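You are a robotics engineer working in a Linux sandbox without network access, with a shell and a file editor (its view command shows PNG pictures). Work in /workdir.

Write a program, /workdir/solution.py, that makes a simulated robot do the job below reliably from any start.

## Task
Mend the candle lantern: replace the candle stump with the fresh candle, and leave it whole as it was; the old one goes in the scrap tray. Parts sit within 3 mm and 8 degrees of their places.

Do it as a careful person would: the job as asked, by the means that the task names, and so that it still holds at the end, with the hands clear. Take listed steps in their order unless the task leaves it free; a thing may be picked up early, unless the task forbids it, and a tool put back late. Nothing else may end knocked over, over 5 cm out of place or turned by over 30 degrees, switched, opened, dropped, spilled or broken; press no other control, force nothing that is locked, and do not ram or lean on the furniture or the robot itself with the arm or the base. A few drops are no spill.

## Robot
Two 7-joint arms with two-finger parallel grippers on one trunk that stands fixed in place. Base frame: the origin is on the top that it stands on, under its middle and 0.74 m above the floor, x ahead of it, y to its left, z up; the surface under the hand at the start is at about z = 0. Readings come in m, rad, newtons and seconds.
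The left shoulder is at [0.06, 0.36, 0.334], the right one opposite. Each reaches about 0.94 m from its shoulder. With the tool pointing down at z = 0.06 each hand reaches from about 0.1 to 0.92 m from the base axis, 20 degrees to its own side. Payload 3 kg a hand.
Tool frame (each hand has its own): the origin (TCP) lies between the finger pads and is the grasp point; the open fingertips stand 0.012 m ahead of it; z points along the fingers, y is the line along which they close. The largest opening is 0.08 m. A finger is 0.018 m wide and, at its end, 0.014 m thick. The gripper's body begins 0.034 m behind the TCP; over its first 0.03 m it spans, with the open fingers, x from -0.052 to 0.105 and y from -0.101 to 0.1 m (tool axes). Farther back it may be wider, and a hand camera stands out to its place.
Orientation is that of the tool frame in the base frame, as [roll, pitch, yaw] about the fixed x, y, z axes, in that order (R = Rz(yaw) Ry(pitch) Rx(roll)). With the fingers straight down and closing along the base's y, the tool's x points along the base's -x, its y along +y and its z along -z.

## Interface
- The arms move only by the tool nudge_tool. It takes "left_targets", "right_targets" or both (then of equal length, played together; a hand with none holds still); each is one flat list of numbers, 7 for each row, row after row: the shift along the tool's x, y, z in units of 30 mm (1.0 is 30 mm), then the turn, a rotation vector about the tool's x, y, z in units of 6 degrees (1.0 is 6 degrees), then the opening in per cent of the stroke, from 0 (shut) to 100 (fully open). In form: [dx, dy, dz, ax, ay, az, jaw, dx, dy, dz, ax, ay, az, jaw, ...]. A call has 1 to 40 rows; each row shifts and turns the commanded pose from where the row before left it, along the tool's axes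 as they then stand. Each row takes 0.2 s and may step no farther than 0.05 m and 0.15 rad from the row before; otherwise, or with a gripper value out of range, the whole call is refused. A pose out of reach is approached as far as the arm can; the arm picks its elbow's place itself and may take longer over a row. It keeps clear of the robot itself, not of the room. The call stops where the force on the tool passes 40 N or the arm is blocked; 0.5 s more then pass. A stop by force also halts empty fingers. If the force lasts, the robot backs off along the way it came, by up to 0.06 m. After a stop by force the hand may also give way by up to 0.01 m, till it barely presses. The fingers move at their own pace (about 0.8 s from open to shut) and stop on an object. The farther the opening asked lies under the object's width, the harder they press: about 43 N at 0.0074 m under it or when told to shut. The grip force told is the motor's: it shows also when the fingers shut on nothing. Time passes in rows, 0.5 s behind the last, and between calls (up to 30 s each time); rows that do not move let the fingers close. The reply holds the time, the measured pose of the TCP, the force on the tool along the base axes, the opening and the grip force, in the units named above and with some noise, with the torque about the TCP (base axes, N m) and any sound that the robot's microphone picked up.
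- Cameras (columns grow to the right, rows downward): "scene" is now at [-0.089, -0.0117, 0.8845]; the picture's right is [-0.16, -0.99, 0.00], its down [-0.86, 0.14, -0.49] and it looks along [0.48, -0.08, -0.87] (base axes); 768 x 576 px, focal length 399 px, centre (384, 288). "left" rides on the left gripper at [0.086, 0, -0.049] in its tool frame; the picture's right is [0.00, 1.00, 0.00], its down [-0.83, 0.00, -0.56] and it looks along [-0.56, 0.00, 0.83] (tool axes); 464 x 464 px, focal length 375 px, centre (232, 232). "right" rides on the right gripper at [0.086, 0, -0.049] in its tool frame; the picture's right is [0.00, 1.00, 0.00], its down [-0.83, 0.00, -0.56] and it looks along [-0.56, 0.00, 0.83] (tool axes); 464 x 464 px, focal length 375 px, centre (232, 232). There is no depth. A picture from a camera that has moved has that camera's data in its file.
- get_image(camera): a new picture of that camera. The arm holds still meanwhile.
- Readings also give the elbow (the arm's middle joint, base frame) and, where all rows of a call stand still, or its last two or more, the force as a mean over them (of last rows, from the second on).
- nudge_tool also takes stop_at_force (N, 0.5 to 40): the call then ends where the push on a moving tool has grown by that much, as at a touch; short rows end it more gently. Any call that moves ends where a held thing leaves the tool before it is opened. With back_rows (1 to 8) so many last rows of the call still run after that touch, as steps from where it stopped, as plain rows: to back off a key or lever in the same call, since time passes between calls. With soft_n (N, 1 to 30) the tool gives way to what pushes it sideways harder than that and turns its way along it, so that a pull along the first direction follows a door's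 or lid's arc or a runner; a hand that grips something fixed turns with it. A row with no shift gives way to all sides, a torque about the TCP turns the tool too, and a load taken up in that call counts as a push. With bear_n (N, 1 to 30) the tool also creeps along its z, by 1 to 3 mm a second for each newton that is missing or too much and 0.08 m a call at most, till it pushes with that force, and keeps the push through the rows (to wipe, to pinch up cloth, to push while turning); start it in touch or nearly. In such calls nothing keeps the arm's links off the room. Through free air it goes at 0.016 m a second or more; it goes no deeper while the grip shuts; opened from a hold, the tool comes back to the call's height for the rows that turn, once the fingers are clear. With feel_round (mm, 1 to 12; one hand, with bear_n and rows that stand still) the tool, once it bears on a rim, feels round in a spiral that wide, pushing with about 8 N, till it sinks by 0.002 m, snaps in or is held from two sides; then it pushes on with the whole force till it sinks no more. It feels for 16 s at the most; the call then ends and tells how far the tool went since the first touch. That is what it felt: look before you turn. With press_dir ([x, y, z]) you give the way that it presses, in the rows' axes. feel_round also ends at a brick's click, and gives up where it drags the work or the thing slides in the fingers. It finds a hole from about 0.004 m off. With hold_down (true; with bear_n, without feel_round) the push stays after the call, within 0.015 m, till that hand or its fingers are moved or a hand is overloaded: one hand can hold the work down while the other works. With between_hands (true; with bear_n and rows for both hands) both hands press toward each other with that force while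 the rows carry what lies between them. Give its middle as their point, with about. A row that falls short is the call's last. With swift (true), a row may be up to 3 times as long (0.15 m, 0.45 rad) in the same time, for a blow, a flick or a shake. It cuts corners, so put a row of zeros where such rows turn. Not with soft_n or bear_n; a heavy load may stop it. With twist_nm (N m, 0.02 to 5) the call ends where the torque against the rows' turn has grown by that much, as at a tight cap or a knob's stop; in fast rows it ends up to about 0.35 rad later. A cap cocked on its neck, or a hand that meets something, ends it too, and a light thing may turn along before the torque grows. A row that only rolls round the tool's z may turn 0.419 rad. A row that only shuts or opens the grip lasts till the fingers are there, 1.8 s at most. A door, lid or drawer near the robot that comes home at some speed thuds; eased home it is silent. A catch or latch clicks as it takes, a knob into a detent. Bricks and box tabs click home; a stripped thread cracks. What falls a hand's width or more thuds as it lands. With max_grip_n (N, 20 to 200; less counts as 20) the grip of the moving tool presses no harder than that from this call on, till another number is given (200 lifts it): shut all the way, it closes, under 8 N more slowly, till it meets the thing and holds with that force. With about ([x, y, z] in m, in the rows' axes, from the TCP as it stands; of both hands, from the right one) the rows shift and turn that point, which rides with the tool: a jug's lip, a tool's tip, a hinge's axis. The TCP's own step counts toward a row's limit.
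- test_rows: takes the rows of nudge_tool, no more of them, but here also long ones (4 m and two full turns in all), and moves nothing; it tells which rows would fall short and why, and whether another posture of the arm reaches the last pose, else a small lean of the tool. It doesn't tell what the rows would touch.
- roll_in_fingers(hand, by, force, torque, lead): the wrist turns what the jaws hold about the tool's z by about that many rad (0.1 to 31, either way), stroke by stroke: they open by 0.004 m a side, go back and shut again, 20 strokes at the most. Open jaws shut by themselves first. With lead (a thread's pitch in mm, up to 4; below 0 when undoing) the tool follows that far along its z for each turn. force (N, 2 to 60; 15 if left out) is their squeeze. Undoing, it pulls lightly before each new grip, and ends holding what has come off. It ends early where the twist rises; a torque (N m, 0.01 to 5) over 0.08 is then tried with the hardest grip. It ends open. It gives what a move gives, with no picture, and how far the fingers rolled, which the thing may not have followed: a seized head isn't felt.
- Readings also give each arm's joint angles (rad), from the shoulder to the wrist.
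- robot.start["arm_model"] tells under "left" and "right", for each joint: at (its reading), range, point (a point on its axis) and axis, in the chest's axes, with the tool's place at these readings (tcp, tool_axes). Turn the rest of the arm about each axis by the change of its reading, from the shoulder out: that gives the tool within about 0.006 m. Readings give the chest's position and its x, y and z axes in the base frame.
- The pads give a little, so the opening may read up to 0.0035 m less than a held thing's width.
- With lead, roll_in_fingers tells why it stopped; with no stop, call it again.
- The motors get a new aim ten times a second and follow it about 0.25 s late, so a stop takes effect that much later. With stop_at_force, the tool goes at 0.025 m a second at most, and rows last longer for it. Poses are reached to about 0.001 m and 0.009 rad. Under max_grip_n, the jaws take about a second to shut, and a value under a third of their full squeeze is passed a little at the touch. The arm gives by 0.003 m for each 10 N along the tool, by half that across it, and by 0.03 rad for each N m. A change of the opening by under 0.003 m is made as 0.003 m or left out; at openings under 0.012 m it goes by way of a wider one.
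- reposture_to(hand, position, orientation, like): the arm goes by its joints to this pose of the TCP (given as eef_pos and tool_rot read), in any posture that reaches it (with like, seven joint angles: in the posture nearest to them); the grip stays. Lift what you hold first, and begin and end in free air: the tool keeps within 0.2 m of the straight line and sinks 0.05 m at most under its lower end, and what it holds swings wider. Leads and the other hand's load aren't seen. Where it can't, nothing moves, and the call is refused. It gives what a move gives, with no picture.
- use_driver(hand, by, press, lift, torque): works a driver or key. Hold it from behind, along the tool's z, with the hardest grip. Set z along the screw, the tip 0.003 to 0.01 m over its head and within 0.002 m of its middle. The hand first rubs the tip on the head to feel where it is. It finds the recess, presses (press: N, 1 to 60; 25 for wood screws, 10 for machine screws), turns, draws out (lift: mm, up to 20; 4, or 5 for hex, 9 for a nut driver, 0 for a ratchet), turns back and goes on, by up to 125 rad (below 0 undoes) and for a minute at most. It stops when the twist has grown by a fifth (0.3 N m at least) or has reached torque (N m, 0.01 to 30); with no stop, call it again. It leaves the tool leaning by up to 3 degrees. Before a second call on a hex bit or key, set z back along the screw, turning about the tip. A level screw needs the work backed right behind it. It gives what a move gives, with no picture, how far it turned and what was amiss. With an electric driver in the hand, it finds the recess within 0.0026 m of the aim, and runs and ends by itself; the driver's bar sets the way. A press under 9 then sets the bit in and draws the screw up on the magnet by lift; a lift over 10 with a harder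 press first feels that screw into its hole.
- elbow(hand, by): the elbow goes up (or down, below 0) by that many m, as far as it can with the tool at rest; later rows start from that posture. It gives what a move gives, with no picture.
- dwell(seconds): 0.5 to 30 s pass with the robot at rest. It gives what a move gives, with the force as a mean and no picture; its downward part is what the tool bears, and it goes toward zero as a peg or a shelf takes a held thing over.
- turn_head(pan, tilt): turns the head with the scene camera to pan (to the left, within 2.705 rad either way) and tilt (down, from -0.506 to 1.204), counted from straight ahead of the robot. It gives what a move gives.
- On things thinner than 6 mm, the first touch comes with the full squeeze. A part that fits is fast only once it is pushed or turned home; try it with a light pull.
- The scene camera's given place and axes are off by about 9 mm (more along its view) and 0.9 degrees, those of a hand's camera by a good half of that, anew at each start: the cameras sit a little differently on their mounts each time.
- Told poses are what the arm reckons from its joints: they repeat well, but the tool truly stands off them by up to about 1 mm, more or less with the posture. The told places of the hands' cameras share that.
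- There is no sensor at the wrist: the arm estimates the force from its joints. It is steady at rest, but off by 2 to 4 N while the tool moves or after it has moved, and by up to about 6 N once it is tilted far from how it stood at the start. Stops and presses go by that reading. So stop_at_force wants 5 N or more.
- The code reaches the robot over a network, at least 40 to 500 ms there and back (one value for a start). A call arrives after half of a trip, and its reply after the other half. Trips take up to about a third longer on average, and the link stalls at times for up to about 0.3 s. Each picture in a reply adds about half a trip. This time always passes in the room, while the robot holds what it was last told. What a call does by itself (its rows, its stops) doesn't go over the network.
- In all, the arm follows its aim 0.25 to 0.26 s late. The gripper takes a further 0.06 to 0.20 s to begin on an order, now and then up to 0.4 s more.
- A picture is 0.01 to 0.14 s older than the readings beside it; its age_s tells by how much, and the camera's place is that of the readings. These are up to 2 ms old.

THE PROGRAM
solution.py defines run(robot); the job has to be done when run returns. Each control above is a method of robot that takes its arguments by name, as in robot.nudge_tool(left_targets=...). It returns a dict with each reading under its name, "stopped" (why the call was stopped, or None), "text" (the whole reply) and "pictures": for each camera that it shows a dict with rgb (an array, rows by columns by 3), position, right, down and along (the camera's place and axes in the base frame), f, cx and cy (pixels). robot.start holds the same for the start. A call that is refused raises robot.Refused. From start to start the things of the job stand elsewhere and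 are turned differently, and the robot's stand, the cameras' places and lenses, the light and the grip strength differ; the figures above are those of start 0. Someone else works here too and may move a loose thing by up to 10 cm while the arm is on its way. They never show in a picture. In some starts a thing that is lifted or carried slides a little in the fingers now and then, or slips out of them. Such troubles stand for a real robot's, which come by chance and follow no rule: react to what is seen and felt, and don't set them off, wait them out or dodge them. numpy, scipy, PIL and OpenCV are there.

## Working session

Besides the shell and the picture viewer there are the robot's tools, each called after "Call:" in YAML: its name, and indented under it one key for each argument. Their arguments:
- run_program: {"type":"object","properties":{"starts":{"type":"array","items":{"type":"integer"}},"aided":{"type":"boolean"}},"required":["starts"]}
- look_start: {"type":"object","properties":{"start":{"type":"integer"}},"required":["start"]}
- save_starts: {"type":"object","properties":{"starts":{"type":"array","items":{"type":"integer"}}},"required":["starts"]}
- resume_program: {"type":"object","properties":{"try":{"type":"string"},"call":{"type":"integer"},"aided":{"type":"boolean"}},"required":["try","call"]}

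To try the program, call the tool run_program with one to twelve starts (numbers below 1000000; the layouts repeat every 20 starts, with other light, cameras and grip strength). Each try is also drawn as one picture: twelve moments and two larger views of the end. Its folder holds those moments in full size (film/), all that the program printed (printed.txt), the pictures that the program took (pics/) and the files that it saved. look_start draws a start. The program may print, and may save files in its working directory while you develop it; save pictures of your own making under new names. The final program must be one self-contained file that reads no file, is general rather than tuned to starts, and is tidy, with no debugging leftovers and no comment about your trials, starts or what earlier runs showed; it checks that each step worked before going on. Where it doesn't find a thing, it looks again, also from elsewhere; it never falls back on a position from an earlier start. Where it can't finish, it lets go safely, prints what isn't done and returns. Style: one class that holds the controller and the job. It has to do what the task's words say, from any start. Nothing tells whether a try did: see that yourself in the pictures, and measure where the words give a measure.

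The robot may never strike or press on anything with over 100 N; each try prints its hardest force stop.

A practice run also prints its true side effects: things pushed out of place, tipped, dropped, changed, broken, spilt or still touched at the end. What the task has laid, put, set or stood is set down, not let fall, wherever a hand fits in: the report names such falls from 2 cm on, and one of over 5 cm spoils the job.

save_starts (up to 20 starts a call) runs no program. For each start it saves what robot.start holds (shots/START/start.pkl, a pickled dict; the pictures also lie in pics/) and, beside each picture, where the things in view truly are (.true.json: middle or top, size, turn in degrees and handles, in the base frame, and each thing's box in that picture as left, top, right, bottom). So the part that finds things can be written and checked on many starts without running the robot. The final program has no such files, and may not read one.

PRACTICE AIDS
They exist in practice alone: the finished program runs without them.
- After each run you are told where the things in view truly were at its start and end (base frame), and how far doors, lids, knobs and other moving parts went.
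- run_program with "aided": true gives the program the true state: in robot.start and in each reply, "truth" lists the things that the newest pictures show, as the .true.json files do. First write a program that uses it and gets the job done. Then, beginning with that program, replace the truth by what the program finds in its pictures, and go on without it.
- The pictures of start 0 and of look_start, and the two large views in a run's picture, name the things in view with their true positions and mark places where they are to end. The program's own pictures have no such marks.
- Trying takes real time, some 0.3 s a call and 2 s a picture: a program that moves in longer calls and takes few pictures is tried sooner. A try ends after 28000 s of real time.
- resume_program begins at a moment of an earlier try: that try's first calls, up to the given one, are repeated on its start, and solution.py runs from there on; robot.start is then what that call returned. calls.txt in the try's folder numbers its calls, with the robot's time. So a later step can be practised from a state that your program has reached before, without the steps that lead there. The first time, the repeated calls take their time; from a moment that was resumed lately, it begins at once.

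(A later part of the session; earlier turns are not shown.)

Call:
run_program:
  starts: [126,127,128,129,130,131,132,133,134,135,136,137]
  aided: true

```text
start 126: the program ran to its end; ended at 432 s after 236 calls; force stops 0; side effects: none; picture: runs/022_start126/film.png
truly, at the start (base frame, m): lantern foot middle [0.277, 0.003, 0.013], turned -50.0 degrees; fresh candle middle [0.253, 0.222, 0.032], turned 171.0 degrees; glass chimney middle [0.277, 0.003, 0.104], turned -50.0 degrees; smoke cap middle [0.277, 0.003, 0.209], turned -50.0 degrees; candle stump middle [0.277, 0.003, 0.045], turned -50.0 degrees; scrap tray top [0.26, -0.26, 0.004], turned -90.0 degrees; leaflet middle [0.544, 0.077, 0.133], turned -100.0 degrees
truly, at the end (base frame, m): lantern foot middle [0.277, 0.003, 0.013], turned -50.0 degrees; fresh candle middle [0.277, 0.003, 0.048], turned 130.0 degrees; glass chimney middle [0.278, 0.004, 0.104], turned -50.0 degrees; smoke cap middle [0.278, 0.003, 0.209], turned -48.0 degrees; candle stump middle [0.261, -0.259, 0.033], turned -166.0 degrees; scrap tray top [0.26, -0.26, 0.004], turned -90.0 degrees; leaflet middle [0.544, 0.077, 0.133], turned -100.0 degrees

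start 127: the program ran to its end; ended at 848 s after 351 calls; force stops 0; side effects: none; picture: runs/022_start127/film.png
truly, at the start (base frame, m): lantern foot middle [0.322, -0.012, 0.013], turned -102.0 degrees; fresh candle middle [0.345, 0.255, 0.032], turned -117.0 degrees; glass chimney middle [0.322, -0.012, 0.104], turned -102.0 degrees; smoke cap middle [0.322, -0.012, 0.209], turned -102.0 degrees; candle stump middle [0.322, -0.012, 0.045], turned -102.0 degrees; scrap tray top [0.31, -0.31, 0.004], turned -90.0 degrees; leaflet middle [0.564, 0.026, 0.133], turned -89.0 degrees
truly, at the end (base frame, m): lantern foot middle [0.321, -0.017, 0.013], turned -100.0 degrees; fresh candle middle [0.344, 0.143, 0.028], turned -174.0 degrees; glass chimney middle [0.103, -0.129, 0.088], turned -102.0 degrees; smoke cap middle [0.463, 0.351, 0.026], turned -102.0 degrees; candle stump middle [0.313, -0.309, 0.033], turned -165.0 degrees; leaflet middle [0.564, 0.026, 0.133], turned -89.0 degrees

start 128: the program ran to its end; ended at 403 s after 253 calls; force stops 0; side effects: none; picture: runs/022_start128/film.png
truly, at the start (base frame, m): lantern foot middle [0.362, 0.271, 0.013], turned -97.0 degrees; fresh candle middle [0.248, 0.109, 0.032], turned 177.0 degrees; glass chimney middle [0.362, 0.271, 0.104], turned -97.0 degrees; smoke cap middle [0.362, 0.271, 0.209], turned -97.0 degrees; candle stump middle [0.362, 0.271, 0.045], turned -97.0 degrees; scrap tray top [0.31, -0.21, 0.004], turned -90.0 degrees; leaflet middle [0.596, 0.158, 0.133], turned -96.0 degrees
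truly, at the end (base frame, m): lantern foot middle [0.361, 0.27, 0.013], turned -97.0 degrees; fresh candle middle [0.361, 0.27, 0.048], turned 173.0 degrees; glass chimney middle [0.36, 0.271, 0.104], turned -96.0 degrees; smoke cap middle [0.36, 0.27, 0.209], turned -97.0 degrees; candle stump middle [0.311, -0.175, 0.033], turned 136.0 degrees; scrap tray top [0.31, -0.21, 0.004], turned -90.0 degrees; leaflet middle [0.596, 0.158, 0.133], turned -96.0 degrees

start 129: the program ran to its end; ended at 730 s after 415 calls; force stops 0; side effects: none; picture: runs/022_start129/film.png
truly, at the start (base frame, m): lantern foot middle [0.355, 0.017, 0.013], turned -13.0 degrees; fresh candle middle [0.367, 0.185, 0.032], turned 137.0 degrees; glass chimney middle [0.355, 0.017, 0.104], turned -13.0 degrees; smoke cap middle [0.355, 0.017, 0.209], turned -13.0 degrees; candle stump middle [0.355, 0.017, 0.045], turned -13.0 degrees; scrap tray top [0.31, -0.31, 0.004], turned -90.0 degrees; leaflet middle [0.579, -0.059, 0.133], turned -81.0 degrees
truly, at the end (base frame, m): lantern foot middle [0.355, 0.017, 0.013], turned -13.0 degrees; fresh candle middle [0.355, 0.017, 0.048], turned -103.0 degrees; glass chimney middle [0.139, -0.121, 0.088], turned -13.0 degrees; smoke cap middle [0.482, 0.278, 0.026], turned -13.0 degrees; candle stump middle [0.311, -0.31, 0.033], turned -76.0 degrees; scrap tray top [0.31, -0.31, 0.004], turned -90.0 degrees; leaflet middle [0.579, -0.059, 0.133], turned -81.0 degrees

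start 130: the program ran to its end; ended at 362 s after 219 calls; force stops 0; side effects: none; picture: runs/022_start130/film.png
truly, at the start (base frame, m): lantern foot middle [0.176, -0.106, 0.013], turned -114.0 degrees; fresh candle middle [0.316, 0.174, 0.032], turned -78.0 degrees; glass chimney middle [0.176, -0.106, 0.104], turned -114.0 degrees; smoke cap middle [0.176, -0.106, 0.209], turned -114.0 degrees; candle stump middle [0.176, -0.106, 0.045], turned -114.0 degrees; scrap tray top [0.26, -0.41, 0.004], turned -90.0 degrees; leaflet middle [0.524, -0.14, 0.133], turned -109.0 degrees
truly, at the end (base frame, m): lantern foot middle [0.176, -0.106, 0.013], turned -114.0 degrees; fresh candle middle [0.177, -0.106, 0.048], turned 156.0 degrees; glass chimney middle [0.176, -0.107, 0.104], turned -113.0 degrees; smoke cap middle [0.176, -0.106, 0.209], turned -117.0 degrees; candle stump middle [0.261, -0.373, 0.033], turned -45.0 degrees; scrap tray top [0.26, -0.41, 0.004], turned -90.0 degrees

start 131: the program ran to its end; ended at 491 s after 310 calls; force stops 0; side effects: none; picture: runs/022_start131/film.png
truly, at the start (base frame, m): lantern foot middle [0.429, 0.055, 0.013], turned -19.0 degrees; fresh candle middle [0.299, 0.194, 0.032], turned 138.0 degrees; glass chimney middle [0.429, 0.055, 0.104], turned -19.0 degrees; smoke cap middle [0.429, 0.055, 0.209], turned -19.0 degrees; candle stump middle [0.429, 0.055, 0.045], turned -19.0 degrees; scrap tray top [0.31, -0.31, 0.004], turned -90.0 degrees; leaflet middle [0.625, -0.063, 0.133], turned -91.0 degrees
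truly, at the end (base frame, m): lantern foot middle [0.429, 0.055, 0.013], turned -19.0 degrees; fresh candle middle [0.429, 0.055, 0.048], turned 71.0 degrees; glass chimney middle [0.43, 0.054, 0.104], turned -20.0 degrees; smoke cap middle [0.429, 0.054, 0.209], turned -19.0 degrees; candle stump middle [0.313, -0.309, 0.033], turned -165.0 degrees; scrap tray top [0.31, -0.31, 0.004], turned -90.0 degrees; leaflet middle [0.625, -0.063, 0.133], turned -91.0 degrees

start 132: the program ran to its end; ended at 533 s after 341 calls; force stops 0; side effects: none; picture: runs/022_start132/film.png
truly, at the start (base frame, m): lantern foot middle [0.353, -0.066, 0.013], turned -98.0 degrees; fresh candle middle [0.38, 0.349, 0.032], turned 177.0 degrees; glass chimney middle [0.353, -0.066, 0.104], turned -98.0 degrees; smoke cap middle [0.353, -0.066, 0.209], turned -98.0 degrees; candle stump middle [0.353, -0.066, 0.045], turned -98.0 degrees; scrap tray top [0.31, -0.31, 0.004], turned -90.0 degrees; leaflet middle [0.643, -0.021, 0.133], turned -95.0 degrees; scrap tray middle [0.31, -0.31, 0.013], turned -90.0 degrees
truly, at the end (base frame, m): lantern foot middle [0.354, -0.066, 0.013], turned -98.0 degrees; fresh candle middle [0.354, -0.067, 0.048], turned 82.0 degrees; glass chimney middle [0.354, -0.065, 0.104], turned -98.0 degrees; smoke cap middle [0.353, -0.065, 0.209], turned -98.0 degrees; candle stump middle [0.313, -0.31, 0.033], turned -165.0 degrees; scrap tray top [0.31, -0.31, 0.004], turned -90.0 degrees; leaflet middle [0.643, -0.021, 0.133], turned -95.0 degrees

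start 133: the program ran to its end; ended at 748 s after 463 calls; force stops 0; side effects: none; picture: runs/022_start133/film.png
truly, at the start (base frame, m): lantern foot middle [0.308, -0.04, 0.013], turned -93.0 degrees; fresh candle middle [0.186, 0.185, 0.032], turned -143.0 degrees; glass chimney middle [0.308, -0.04, 0.104], turned -93.0 degrees; smoke cap middle [0.308, -0.04, 0.209], turned -93.0 degrees; candle stump middle [0.308, -0.04, 0.045], turned -93.0 degrees; scrap tray top [0.31, -0.36, 0.004], turned -90.0 degrees; leaflet middle [0.525, 0.082, 0.133], turned -92.0 degrees
truly, at the end (base frame, m): lantern foot middle [0.31, -0.039, 0.013], turned -94.0 degrees; fresh candle middle [0.307, -0.085, 0.05], turned 177.0 degrees; glass chimney middle [0.371, 0.503, 0.088], turned -93.0 degrees; smoke cap middle [0.15, -0.117, 0.026], turned -93.0 degrees; candle stump middle [0.311, -0.335, 0.033], turned -150.0 degrees; scrap tray top [0.31, -0.36, 0.004], turned -90.0 degrees

start 134: the program ran to its end; ended at 348 s after 220 calls; force stops 0; side effects: none; picture: runs/022_start134/film.png
truly, at the start (base frame, m): lantern foot middle [0.164, -0.001, 0.013], turned -84.0 degrees; fresh candle middle [0.364, 0.265, 0.032], turned -97.0 degrees; glass chimney middle [0.164, -0.001, 0.104], turned -84.0 degrees; smoke cap middle [0.164, -0.001, 0.209], turned -84.0 degrees; candle stump middle [0.164, -0.001, 0.045], turned -84.0 degrees; scrap tray top [0.31, -0.31, 0.004], turned -90.0 degrees; leaflet middle [0.572, 0.017, 0.133], turned -108.0 degrees; scrap tray middle [0.31, -0.31, 0.013], turned -90.0 degrees
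truly, at the end (base frame, m): lantern foot middle [0.164, -0.001, 0.013], turned -84.0 degrees; fresh candle middle [0.164, -0.001, 0.048], turned -174.0 degrees; glass chimney middle [0.164, -0.001, 0.104], turned -86.0 degrees; smoke cap middle [0.165, 0.0, 0.209], turned -84.0 degrees; candle stump middle [0.311, -0.31, 0.033], turned -75.0 degrees; scrap tray top [0.31, -0.31, 0.004], turned -90.0 degrees

start 135: the program ran to its end; ended at 450 s after 236 calls; force stops 0; side effects: none; picture: runs/022_start135/film.png
truly, at the start (base frame, m): lantern foot middle [0.309, -0.167, 0.013], turned -25.0 degrees; fresh candle middle [0.109, 0.17, 0.032], turned 75.0 degrees; glass chimney middle [0.309, -0.167, 0.104], turned -25.0 degrees; smoke cap middle [0.309, -0.167, 0.209], turned -25.0 degrees; candle stump middle [0.309, -0.167, 0.045], turned -25.0 degrees; leaflet middle [0.564, -0.235, 0.133], turned -83.0 degrees
truly, at the end (base frame, m): lantern foot middle [0.309, -0.167, 0.013], turned -25.0 degrees; fresh candle middle [0.31, -0.167, 0.048], turned 65.0 degrees; glass chimney middle [0.31, -0.168, 0.104], turned -25.0 degrees; smoke cap middle [0.31, -0.168, 0.209], turned -26.0 degrees; candle stump middle [0.261, -0.374, 0.033], turned -46.0 degrees; scrap tray top [0.26, -0.41, 0.004], turned -90.0 degrees; leaflet middle [0.564, -0.235, 0.133], turned -83.0 degrees

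start 136: the program ran to its end; ended at 523 s after 309 calls; force stops 0; side effects: none; picture: runs/022_start136/film.png
truly, at the start (base frame, m): lantern foot middle [0.253, 0.132, 0.013], turned -114.0 degrees; fresh candle middle [0.332, 0.28, 0.032], turned 78.0 degrees; glass chimney middle [0.253, 0.132, 0.104], turned -114.0 degrees; smoke cap middle [0.253, 0.132, 0.209], turned -114.0 degrees; candle stump middle [0.253, 0.132, 0.045], turned -114.0 degrees; scrap tray top [0.31, -0.26, 0.004], turned -90.0 degrees; leaflet middle [0.613, 0.162, 0.133], turned -81.0 degrees
truly, at the end (base frame, m): lantern foot middle [0.253, 0.132, 0.013], turned -114.0 degrees; fresh candle middle [0.253, 0.132, 0.048], turned 156.0 degrees; glass chimney middle [0.252, 0.133, 0.104], turned -113.0 degrees; smoke cap middle [0.252, 0.133, 0.209], turned -114.0 degrees; candle stump middle [0.31, -0.26, 0.033], turned -75.0 degrees; scrap tray top [0.31, -0.26, 0.004], turned -90.0 degrees

start 137: the program ran to its end; ended at 304 s after 200 calls; force stops 0; side effects: none; picture: runs/022_start137/film.png
truly, at the start (base frame, m): lantern foot middle [0.326, 0.063, 0.013], turned -32.0 degrees; fresh candle middle [0.45, 0.389, 0.032], turned -110.0 degrees; glass chimney middle [0.326, 0.063, 0.104], turned -32.0 degrees; smoke cap middle [0.326, 0.063, 0.209], turned -32.0 degrees; candle stump middle [0.326, 0.063, 0.045], turned -32.0 degrees; scrap tray top [0.31, -0.26, 0.004], turned -90.0 degrees; leaflet middle [0.575, -0.07, 0.133], turned -103.0 degrees
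truly, at the end (base frame, m): lantern foot middle [0.326, 0.063, 0.013], turned -32.0 degrees; fresh candle middle [0.326, 0.063, 0.048], turned 148.0 degrees; glass chimney middle [0.326, 0.064, 0.104], turned -35.0 degrees; smoke cap middle [0.326, 0.064, 0.209], turned -32.0 degrees; candle stump middle [0.311, -0.26, 0.033], turned -76.0 degrees; scrap tray top [0.31, -0.26, 0.004], turned -90.0 degrees; leaflet middle [0.575, -0.07, 0.133], turned -103.0 degrees
```

```bash
cd /workdir && cat dev/evn.sh && timeout 100 dev/evn.sh 022 140 14 | head -120
```

```text
#!/bin/sh
# notable events of regular runs
for d in /workdir/runs/$1_start*; do echo "## ${d##*start} caught: $(grep CAUGHT $d/dev.txt | awk '{printf "%s ", substr($3,1,3)}') $(grep END $d/dev.txt | cut -d' ' -f2,3,6,7)"; grep -E "TRUE|Bringing|Stopped|STOP|Error|withdraw|Not done|NOTE|doesn't|False" $d/dev.txt | sed 's/hand \[.*//; s/q \[.*//; s/Bringing the //; s/!!! TRUE //; s/hand out of reach, approached as far as the arm can//; s/the commanded pose.* z / z /; s/  */ /g' | grep -v "slipped out" | awk '{k=$0; gsub(/[0-9.]+/,"",k); if (c[k]++<1) print}' | cut -c1-${2:-140} | head -${3:-10}; done
## 126 caught:  calls 236 t 431.5
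 [39] t=94.1 STOP stopped in row 22 (left hand): the held thing left the tool; z 0.1961 gap 0.0
 [39] NOTE heard thud
 [39] SLIDE cap [ -0.9 -0.2 -21.8] -> [ 9.5 -3.7 -170.1] yaw 2 tilt 0 1 
## 127 caught:  calls 351 t 847.5
 [112] MOVE foot [322. -12. 13.] -> [321. -17. 13.] yaw 2 tilt 0 0 
 [112] SLIDE candle [-1.9 0.4 -5.8] -> [-26.3 -0.7 -20.8] yaw 0 tilt 0 50 
candle to the foot: the left hand was stopped on its way.
 [135] ['look_round', 'find'] spot candle False [0.28, 0.27, 0.33, 0.28, 0.26, 0.33, 0.29, 0.28, 0.28] err [-0.7 6.2 4. ] yaw -0.4 tilt 0.0/
 [142] ['look_round', 'find'] spot candle False [0.32, 0.32, 0.27, 0.32, 0.28, 0.31, 0.33, 0.25, 0.25] err [0.1 3.6 4. ] yaw 2.1 tilt 0.0/95
 [155] ['overview', 'find'] spot candle False [0.36, 0.28, 0.3, 0.23, 0.29, 0.38, 0.38, 0.4, 0.4] err [0.1 3.6 4. ] yaw 2.1 tilt 0.0/95 z=0.
candle to the foot: the candle isn't where it was.
 [171] ['pick', 'pick'] spot candle False [0.21, 0.21, 0.24, 0.2, 0.19, 0.24, 0.23, 0.21, 0.23] err [0.7 3.5 4. ] yaw 1.3 tilt 0.0/95 z=0.11
candle to the foot: lost sight of the candle.
Stopped: couldn't bring the candle to the foot.
Not done: the candle to the foot, the chimney to the foot, the cap to the foot.
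## 128 caught:  calls 253 t 402.8
 [70] MOVE chimney [ 511. -280. 88.] -> [ 485. -352. 88.] yaw 1 tilt 0 0 
 [89] SLIDE stump [-0.8 -1. -3.5] -> [-0.2 -3. -7.3] yaw 1 tilt 0 9 
 [163] MOVE candle [370. 79. 32.] -> [368. 80. 32.] yaw 0 tilt 0 0 
## 129 caught:  calls 415 t 729.5
 [304] SLIDE candle [ 1.6 0. -5.6] -> [ -3.3 -0.2 -30.6] yaw -3 tilt 0 0 
candle to the foot: the left hand was stopped on its way.
Stopped: couldn't bring the candle to the foot.
Not done: the candle to the foot, the chimney to the foot, the cap to the foot.
## 130 caught:  calls 219 t 362.3
 [173] MOVE cap [403. 317. 26.] -> [372. 395. 26.] yaw -1 tilt 0 0 
cap to the foot: the cap has moved by 0.084 m.
 [197] SLIDE cap [ -0.8 -0.5 -22.9] -> [ -0.9 -0.4 -22.8] yaw -4 tilt 0 0 
## 131 caught: can can can can can can can can can can can  calls 310 t 491.3
The candle doesn't sink into its seat; taking a new grip.
## 132 caught: can  calls 341 t 532.9
## 133 caught: can can can can can can can can can can  calls 463 t 747.7
The candle doesn't sink into its seat; taking a new grip.
 [225] SLIDE candle [ -0.5 0.4 -26.9] -> [ -0.1 0.7 -32.9] yaw 0 tilt 2 1 
 [286] MOVE candle [310. -39. 48.] -> [307. -84. 50.] yaw 0 tilt 0 90 
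 [286] SLIDE chimney [ 0.1 0.2 -69.9] -> [ -0.3 0.1 -94.6] yaw -1 tilt 0 0 
chimney to the foot: the left hand was stopped on its way.
Stopped: couldn't bring the chimney to the foot.
Not done: the chimney to the foot, the cap to the foot.
## 134 caught:  calls 220 t 347.6
 [59] t=119.5 STOP stopped in row 5 (left hand): the held thing left the tool; z 0.2325 gap 0.0039
 [59] SLIDE chimney [ 0.2 0.4 -68.9] -> [ 1.1 -1. -128.5] yaw -2 tilt 0 0 
 [150] MOVE chimney [354. 528. 88.] -> [357. 472. 88.] yaw 0 tilt 0 0 
chimney to the foot: the chimney has moved by 0.088 m.
## 135 caught:  calls 236 t 449.5
## 136 caught: cap  calls 309 t 522.8
 [152] MOVE candle [332. 280. 32.] -> [366. 243. 32.] yaw 3 tilt 0 0 
candle to the foot: the candle has moved by 0.067 m.
 [250] MOVE chimney [ 518. -192. 88.] -> [ 516. -191. 88.] yaw 0 tilt 0 0 
## 137 caught:  calls 200 t 303.9
 [69] MOVE chimney [ 151. -117. 88.] -> [145. -29. 88.] yaw -2 tilt 0 0 
```

```bash
cd /workdir && wc -l src/*.py && cat src/d_job.py
```

```text
  1017 src/_core.py
   101 src/a_head.py
   287 src/b_vision.py
   208 src/c_motion.py
    25 src/chaos.py
   421 src/d_job.py
    77 src/dev.py
     2 src/e_run.py
    29 src/x1.py
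    27 src/x2.py
  2194 total
    # ---------------------------------------------------------------- finding things

    def overview(self, pan=0.0):
        """A picture of the table from the head, with both arms out of the way."""
        for hand in SIDE:
            self.stow(hand)
            self.make_way(hand, SHOULDER[hand] + (0.2, -0.15 * SIDE[hand]))
        self.call("turn_head", pan=pan, tilt=1.1)
        return self.look("scene")

    def survey(self):
        """Find everything roughly, and the bare parts of the table."""
        areas = {"leaflet": (upright(0.58, 0, 0, -np.pi / 2), 0.3), "foot": (upright(0.35, 0, 0), 0.5),
                 "tray": (upright(0.35, 0, 0, np.pi / 2), 0.55), "candle": (upright(0.35, 0, 0), 0.55)}
        for pan in (0.0, -0.4, 0.4):
            view = self.overview(pan)
            for name in [name for name in areas if name not in self.at]:
                pose, share = self.scan(view, name, *areas[name])
                if share > 0.35:
                    self.at[name] = pose
                    self.at.update({part: pose @ upright(0, 0, SEAT_HEIGHT[part]) for part in self.stack(name)[1:]})
            self.bare = self.bare if self.bare is not None else self.bare_places(view)
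            if all(name in self.at for name in areas):
                return
        missing = [name for name in ("foot", "tray", "candle") if name not in self.at]
        if missing:
            raise RuntimeError("can't find the " + " or the ".join(missing))

    def bare_places(self, view):
        """Places that have nothing but the table's colour for 6 cm around."""
        points = grid(np.arange(0.04, 0.72, 0.01), np.arange(-0.6, 0.605, 0.01), [0]).reshape(68, -1, 3)
        colour = self.sample(view["tones"], self.project(view, points))[..., :2]
        table = np.nanmedian(colour[8:40, 20:-20].reshape(-1, 2), 0)
        bare = (np.abs(colour - table) < 0.07).all(2).astype(np.uint8)
        bare = cv2.erode(bare, cv2.getStructuringElement(cv2.MORPH_ELLIPSE, (13, 13)), borderValue=0)
        return points[::2, ::2, :2][bare[::2, ::2] > 0]

    def viewpoint(self, name, z, back=0.0, aside=0.0):
        """The easiest pose of the hand from which it sees a thing."""
        xy = self.at[name][:2, 3]
        poses = [upright(*xy, z, yaw) @ upright(-back, aside, 0) for yaw in np.radians(np.arange(0, 360, 15))]
        return max(poses, key=lambda pose: self.ease(self.hand, pose[:2, 3], z, np.array([yaw_of(pose)]))[0]
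                   + min(0, self.slack(self.hand, pose[:2, 3]))
                   - 0.002 * abs(wrap(yaw_of(pose) - yaw_of(self.pose()))))

    def anchor(self, name):
        """The thing by which a part is measured: the foot gives the place of the seated glass and stump."""
        return "foot" if name in {"chimney", "stump"} - self.handled else name

    def look_round(self, name):
        """Look for a thing from above, and from other sides if it isn't seen. Tells whether it was."""
        z = max(CRUISE, self.at[name][2, 3] + 0.15)
        for back, aside in ((0.06, 0), (0.15, 0), (0.06, 0.13), (0.06, -0.13)):
            self.travel(self.viewpoint(name, z, back, aside), within=0.1)
            self.unwind()
            view = self.look()
            if all(self.spot(view, thing) for thing in dict.fromkeys((self.stack(name)[0], self.anchor(name)))):
                if name in self.handled:
                    self.settle(name)
                return True
        return False

    def find(self, name, hand=None):
        """Find a thing with a hand that reaches it, or else with the head."""
        hands = self.reachers(self.at[name][:2, 3])
        self.use(hand or (self.hand if self.hand in hands else hands[0]))
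        if self.hand not in self.calibrated:
            self.calibrate(name)
        if not self.look_round(name):
            self.spot(self.overview(), self.anchor(name), 0.4)
            raise RuntimeError(f"the {name} isn't where it was")

    def survey_poses(self, name):
        """Poses from which the working hand sees a thing: from high up, then from all round."""
        yield self.viewpoint(name, CRUISE + 0.04, back=0.07)
        xy = self.at[name][:2, 3]
        z = max(self.top(part) for part in self.stack(name)) + (0.2 if name == "tray" else 0.065)
        yaws = self.polar(self.hand, *xy, 0)[1] + SIDE[self.hand] * np.linspace(TWIST[0] + 0.2, TWIST[1] - 0.2, 15)
        ease = self.ease(self.hand, xy, z, yaws)
        yaws = yaws[ease >= min(0.02, np.median(ease))]
        middle = yaws[len(yaws) // 2]
        for yaw, back, aside in ((middle, 0.07, 0), (yaws[0], 0.01, 0), (middle, 0.01, 0.04),
                                 (middle, 0.01, -0.04), (yaws[-1], 0.01, 0)):
            pose = upright(*xy, z, yaw) @ upright(-back, aside, 0)
            if self.slack(self.hand, pose[:2, 3]) > min(0, self.slack(self.hand, xy)) - 0.03:
                yield pose

    def calibrate(self, wanted):
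        """Work out how the working hand's camera sits on its mount, from several views of a clear-cut thing."""
        name = next((name for name in ("foot", "candle", "cap", "tray") if self.stack(name)[0] == name
                     and self.slack(self.hand, self.at[name][:2, 3]) > 0), self.stack(wanted)[0])
        before, sightings, agreeing = self.at[name], [], []
        parts = [name] + ["cap"] * ("cap" not in self.handled and name == "foot")
        shifts = grid(*[np.arange(-8, 9) * 0.002] * 2, [0])
        self.mount[self.hand] = np.eye(4)
        for stance in self.survey_poses(name):
            self.travel(stance, within=0.15)
            self.unwind()
            view = self.look()
            if not sightings:
                self.spot(view, name)
            for part in parts:
                anchors = [upright(0, 0, z) @ self.at[part] for z in (-0.009, 0, 0.009)]
                freedom = np.vstack([self.standing(part), [0, 0, 0.01, 0, 0, 0]])
                pose, share = self.search(view, self.unhidden(view, part), part, anchors, shifts, freedom)
                if share > 0.4:
                    seen = np.linalg.solve(view["pose"] @ self.mount[self.hand], pose[:, 3])[:3]
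                    sightings.append((view["pose"], seen, self.at[part][2, 3]))
                    agreeing = self.adjust_mount(name, sightings)
        if len(agreeing) < 3 * len(parts) + 1:
            self.spot(self.overview(), name, 0.4)
            raise RuntimeError(f"the views of the {name} don't agree")
        self.adjust_mount(name, agreeing)
        if not self.calibrated:
            offset = upright(*(self.at[name] - before)[:3, 3].clip(-0.035, 0.035))
            for other in set(self.at) - set(self.stack(name)):
                self.at[other] = offset @ self.at[other]
            self.bare = self.bare + offset[:2, 3]
        self.calibrated.add(self.hand)

    def adjust_mount(self, name, sightings):
        """Take the camera's offset and the thing's place that fit the sightings best; give those that agree.
        A sighting is the camera's told pose, a point of the thing's axis as it saw it, and that point's height."""
        spread = np.array([0.004, 0.004, 0.007, 0.008, 0.008, 0.008])
        eyes, seen, heights = map(np.array, zip(*sightings))
        distance = np.linalg.norm(seen, axis=1, keepdims=True)
        rays, doubt_in_depth = seen / distance, 1 - 1 / np.hypot(1, 25 * distance ** 2)

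        def misses(x):
            points = np.array([[*x[6:] / 1000, z, 1] for z in heights])
            miss = np.linalg.solve(eyes @ motion(x[:6] * spread), points[..., None])[:, :3, 0] - seen
            return 1000 * (miss - doubt_in_depth * rays * (miss * rays).sum(1, keepdims=True))

        x = least_squares(lambda x: np.r_[misses(x).ravel(), x[:6]], np.r_[np.zeros(6), 1000 * self.at[name][:2, 3]],
                          loss="soft_l1", f_scale=2).x
        self.mount[self.hand] = motion(x[:6] * spread)
        self.believe(name, upright(*x[6:] / 1000, self.at[name][2, 3], yaw_of(self.at[name])))
        return [sighting for sighting, miss in zip(sightings, misses(x)) if np.linalg.norm(miss) < 4]

    def top(self, name):
        return apply(self.at[name], self.clouds[name])[:, 2].max()

    # ---------------------------------------------------------------- choosing places

    def tray_spot(self, hand):
        """The pose in the tray nearest its middle that the hand reaches well."""
        spots = [self.at["tray"] @ upright(x, 0, TRAY_FLOOR) for x in np.linspace(-0.035, 0.035, 15)]
        best = max(spots, key=lambda pose: min(self.slack(hand, pose[:2, 3]), 0.04)
                   - 0.1 * np.linalg.norm((pose - self.at["tray"])[:2, 3]))
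        return upright(*best[:3, 3])

    def free_spot(self, name, hands):
        """A bare place that these hands reach, near the thing and by a clear way, but clear of the work to come."""
        ways = np.linspace(self.at[name][:2, 3], self.bare, 12)
        score = -0.3 * np.linalg.norm(ways[-1] - ways[0], axis=1)
        for hand in hands:
            score += 10 * np.minimum(self.slack(hand, self.bare) - 0.04, 0)
        for other, cloud in self.obstacles():
            if other != name and self.on.get(other) != "foot":
                apart = KDTree(cloud[:, :2]).query(ways)[0]
                wanted = 0.19 if "chimney" in (name, other) and other in ("foot", "candle", "chimney") else 0.12
                wanted += {"arm base": 0.06, "mast": 0.015}.get(other, 0)
                score += 10 * np.minimum(apart[-1] - wanted + 0.04, 0) + 2 * np.minimum(apart[-1] - wanted, 0)
                score += 2 * np.minimum(apart.min(0) - 0.09, 0) * (name == "chimney")
        if name not in SQUARE:
            ends = [self.at["candle"], self.tray_spot("left")]
            if name == "cap":
                ends.append(self.free_spot("chimney", hands) if self.on["chimney"] == "foot" else self.at["chimney"])
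            for end in ends:
                apart = KDTree(np.linspace(self.at["foot"][:2, 3], end[:2, 3], 12)).query(self.bare)[0]
                score += np.minimum(apart - (0.2 if name == "chimney" else 0.13), 0)
        return upright(*self.bare[score.argmax()], 0, yaw_of(self.at[name]))

    def seat(self, name):
        """Where a part belongs in the lantern."""
        return self.at["foot"] @ upright(0, 0, SEAT_HEIGHT[name], 0 if name in SQUARE else -(self.spin or 0))

    def destination(self, name, goal, hand):
        """What this hand can bring a part to, and its pose there: the goal, or a place to hand it over."""
        if goal == "table":
            return goal, self.free_spot(name, [hand])
        pose = self.tray_spot(hand) if goal == "tray" else self.seat(name)
        if hand in self.reachers(pose[:2, 3]):
            return goal, pose
        return "table", self.free_spot(name, SIDE)

    def spins(self, name, onto, pose, hand, turn):
        """Rate the spins that a part may be given at a pose, for a hand that is turned by `turn` against it."""
        count = 4 if name in SQUARE and onto == "foot" else 24
        spins = np.arange(count) * 2 * np.pi / count
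        leave_out = [name] + (self.stack("foot") if onto == "foot" else [])
        ease = self.ease(hand, pose[:2, 3], pose[2, 3] + GRIP_HEIGHT[name], yaw_of(pose) + spins + turn, leave_out)
        if name not in SQUARE:
            ease[0] += 0.01
        return spins[ease.argmax()], ease.max()

    def grips(self, name, hand):
        """Turns of the hand against a part, each with its ease and with how far askew or aslant it would grip."""
        pose = self.at[name]
        turns = np.radians(np.arange(0, 360, 15))
        askew = np.abs(wrap(turns, np.pi / 2)) * (name in SQUARE)
        allowed = askew < (0.01 if self.on[name] == "foot" else 0.6)
        ease = self.ease(hand, pose[:2, 3], pose[2, 3] + GRIP_HEIGHT[name], yaw_of(pose) + turns, self.stack(name))
        aslant = np.abs(pose[2, 1] * np.cos(turns) - pose[2, 0] * np.sin(turns))
        return zip(turns[allowed], ease[allowed], (askew + 0.3 * aslant)[allowed])

    def plan(self, name, goal):
        """Whether there is room at a part, and the hand and its turn that suit both taking and setting it down."""
        xy, options = self.at[name][:2, 3], []
        for hand in SIDE:
            strained = hand not in self.reachers(xy)
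            if strained and self.slack(hand, xy) < -0.02:
                continue
            onto, target = self.destination(name, goal, hand)
            for turn, ease, askew in self.grips(name, hand):
                setting = self.spins(name, onto, target, hand, turn)[1]
                merit = min(ease, setting) + 0.3 * (ease + setting) + 0.1 * (onto == goal) + 0.04 * (hand == self.hand)
                options.append((ease > 0.002, merit - 0.2 * strained - askew, hand, turn))
        has_room, _, hand, turn = max(options)
        return has_room, hand, turn

    def making_room(self, name, goal):
        """Steps that would give a hand more room at a part."""
        for part in ("chimney", "cap"):
            if part != name and np.linalg.norm((self.at[part] - self.at[name])[:2, 3]) < 0.22:
                if self.on[part] == "table":
                    return [(part, "table")]
                if name == "cap":
                    return [(part, "table"), (name, "table")] + [(part, "foot")] * (goal == "foot")
        raise RuntimeError(f"there is no room for a hand at the {name}")

    # ---------------------------------------------------------------- handling

    def recheck(self, view, name):
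        """Measure a thing again, and raise if it has gone or moved far."""
        before = self.at[name]
        if not self.spot(view, name):
            raise RuntimeError(f"lost sight of the {name}")
        shift = np.linalg.norm((self.at[name] - before)[:2, 3])
        if shift > 0.012:
            raise RuntimeError(f"the {name} has moved by {shift:.3f} m")

    def pick(self, name, turn):
        def grip(above=0.0):
            return self.at[name] @ upright(0, 0, GRIP_HEIGHT[name] + above, turn)

        hover = self.top(name) + 0.05 - grip()[2, 3]
        self.travel(grip(hover))
        self.move(grip(hover))
        self.recheck(self.look(), self.anchor(name))
        self.move(grip(hover - 0.025), within=0.001)
        self.move(grip(), within=0.0015, stop_at_force=14)
        if self.on[name] != "rim":
            self.recheck(self.look(), self.anchor(name))
            self.move(grip(), within=0.0008)
        self.set_jaw(0)
        self.handled.add(name)
        if not -0.006 < self.gap() - GRIP_WIDTH[name] < (0.02 if name in SQUARE else 0.006):
            raise RuntimeError(f"the fingers closed to {self.gap():.4f} m, not on the {name}")
        self.grasp = np.linalg.inv(self.pose()) @ self.at[name]
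        self.grasp[1, 3] = 0
        askew = name in SQUARE and self.gap() > GRIP_WIDTH[name] + 0.0015
        self.sure_grip = self.on[name] == "table" and not askew
        if name in SQUARE and not askew:
            self.grasp = self.grasp @ upright(0, 0, 0, -wrap(yaw_of(self.grasp), np.pi / 2))
        self.held, self.on[name], self.sunk = name, "hand", 0.0
        self.lift_to(self.pose()[2, 3] + 0.02, step=0.008)
        self.rise_clear()
        self.spot_held(self.look())

    def fetch(self, name, goal, doubtful):
        """Take a part up with the hand that suits it, after a look at where it is to go if that is in doubt.
        Tells whether there was room for that."""
        has_room, hand, turn = self.plan(name, goal)
        doubtful = doubtful and self.destination(name, goal, hand)[0] != "table"
        if has_room and (hand != self.hand or doubtful):
            for thing in [goal] * doubtful + [name]:
                self.find(thing, hand)
            has_room, hand, turn = self.plan(name, goal)
        if has_room:
            if hand != self.hand:
                raise RuntimeError(f"the {name} needs the other hand")
            self.pick(name, turn)
        return has_room

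    def hand_at(self, pose, above=0.0):
        """The pose of the hand that brings the held part to a pose, or over it."""
        return upright(0, 0, above) @ pose @ np.linalg.inv(self.grasp)

    def touch_down(self, goal):
        """Lower the hand till its load bears. Gives how far above the goal that was."""
        for force in (8, 14):
            touched = self.follow([upright(0, 0, -self.sunk - 0.014) @ goal], step=0.0015, stop_at_force=force)
            above = (self.pose() - goal)[2, 3]
            if not touched or above < 0.002:
                break
        return above

    def insert(self, spin):
        """Fit the held part into the lantern, and tell whether it sank to the depth of its seat. Each place is
        first tried lightly, so that a part which catches neither tips in the fingers nor drags the foot."""
        def stance(above, aside=(0, 0)):
            return self.hand_at(self.seat(self.held) @ spin, above) @ upright(*aside, 0)

        def height():
            return (self.pose() - stance(0))[2, 3]

        view = self.look()
        self.spot_held(view)
        self.recheck(view, "foot")
        self.move(stance(max(height(), 0.018)), within=0.001)
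        self.move(stance(0.018), step=0.005, within=0.001, stop_at_force=14)
        view = self.look()
        self.spot_held(view)
        self.spot(view, "foot", 0.01)
        rim = SEAT_DEPTH[self.held]
        for aside in PLAY[self.held] * PROBES:
            self.move(stance(rim + 0.002, aside), step=0.004, within=0.0004, stop_at_force=14)
            self.follow([stance(rim - 0.0022, aside)], step=0.001, stop_at_force=10)
            if height() < rim - 0.0011:
                above = self.touch_down(stance(0, aside))
                if any(-0.005 < above + slide < 0.0015 for slide in (0, self.sunk)):
                    return True
            self.lift_to(stance(rim + 0.002)[2, 3], within=0.002)
        return False

    def place(self, goal):
        """Set the held part down at the goal, or on the table if it doesn't go there."""
        name = self.held
        onto, target = self.destination(name, goal, self.hand)
        spin, ease = self.spins(name, onto, target, self.hand, -yaw_of(self.grasp))
        if (ease <= 0 and onto != "table") or (onto == "foot" and not self.sure_grip):
            return self.place("table")
        spin = upright(0, 0, 0, spin)
        self.travel(self.hand_at(target @ spin, 0.02))
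        if onto != "foot":
            self.spot_held(self.look())
            if self.touch_down(self.hand_at(target @ spin)) > (0.012 if onto == "tray" else 0.032):
                raise RuntimeError(f"the {name} came to rest too high")
        elif not self.insert(spin):
            print(f"The {name} doesn't sink into its seat; taking a new grip.")
            self.rise_clear()
            return self.place("table")
        self.held = None
        self.settle(name)
        if (name, onto) == ("chimney", "foot"):
            self.handled.discard(name)
        self.set_jaw(GRIP_WIDTH[name] + 0.016)
        self.lift_to(max(self.top(name) + 0.02, self.pose()[2, 3]), step=0.015)
        self.jaw = 100.0
        self.lift_to(self.top(name) + 0.07)

    def is_set(self, name, goal):
        """Whether a part was seen where it should be. The glass is the hardest to measure."""
        if self.on[name] != goal or goal != "foot":
            return self.on[name] == goal
        miss = between(self.seat(name), self.at[name])
        askew = abs(wrap(miss[5], np.pi / 2)) * (name in SQUARE)
        return np.hypot(*miss[:2]) < (0.007 if name == "chimney" else 0.004) and askew < 0.12

    def back_off(self):
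        """Go straight up to where the hand, and what it holds, is clear."""
        if not self.held:
            self.set_jaw(0.08)
        self.rise_clear()

    def transfer(self, name, goal):
        """Bring a part to the table, the tray or the foot, and see that it is there.
        If there is no room to take it, give the steps that are to be done instead."""
        placed, troubles = False, 0
        for _ in range(14):
            try:
                if troubles:
                    self.back_off()
                if not self.held:
                    self.find(name)
                    if (placed or goal == "tray") and self.is_set(name, goal):
                        return []
                    placed = False
                    if not self.fetch(name, goal, goal == "tray" or troubles > 0):
                        return self.making_room(name, goal) + [(name, goal)]
                    troubles = 0
                self.place(goal if troubles < 2 else "table")
                placed = True
            except RuntimeError as trouble:
                print(f"Bringing the {name} to the {goal}: {trouble}.")
                troubles += 1
        raise RuntimeError(f"couldn't bring the {name} to the {goal}")

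    # ---------------------------------------------------------------- the job

    def mend(self):
        steps = [("cap", "table"), ("chimney", "table"), ("stump", "tray"),
                 ("candle", "foot"), ("chimney", "foot"), ("cap", "foot")]
        try:
            self.survey()
            self.hand = max(SIDE, key=lambda hand: sum(
                weight * np.clip(self.slack(hand, pose[:2, 3]), 0, 0.04) for weight, pose in
                ((3, self.at["foot"]), (1, self.at["candle"]), (1, self.tray_spot(hand)))))
            for _ in range(16):
                if steps:
                    steps[:1] = self.transfer(*steps[0])
        except Exception as trouble:
            print(f"Stopped: {trouble}.")
        self.withdraw()
        if steps:
            print("Not done: " + ", ".join(f"the {name} to the {goal}" for name, goal in steps) + ".")
        else:
            print("The lantern is whole again with the fresh candle; the stump is in the scrap tray.")

    def withdraw(self):
        """Set down whatever is still held, and take the hand clear."""
        try:
            self.back_off()
            if self.held:
                self.place("table")
            self.lift_to(max(self.pose()[2, 3], CRUISE + 0.08))
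        except RuntimeError as trouble:
            print(f"While withdrawing: {trouble}")
```

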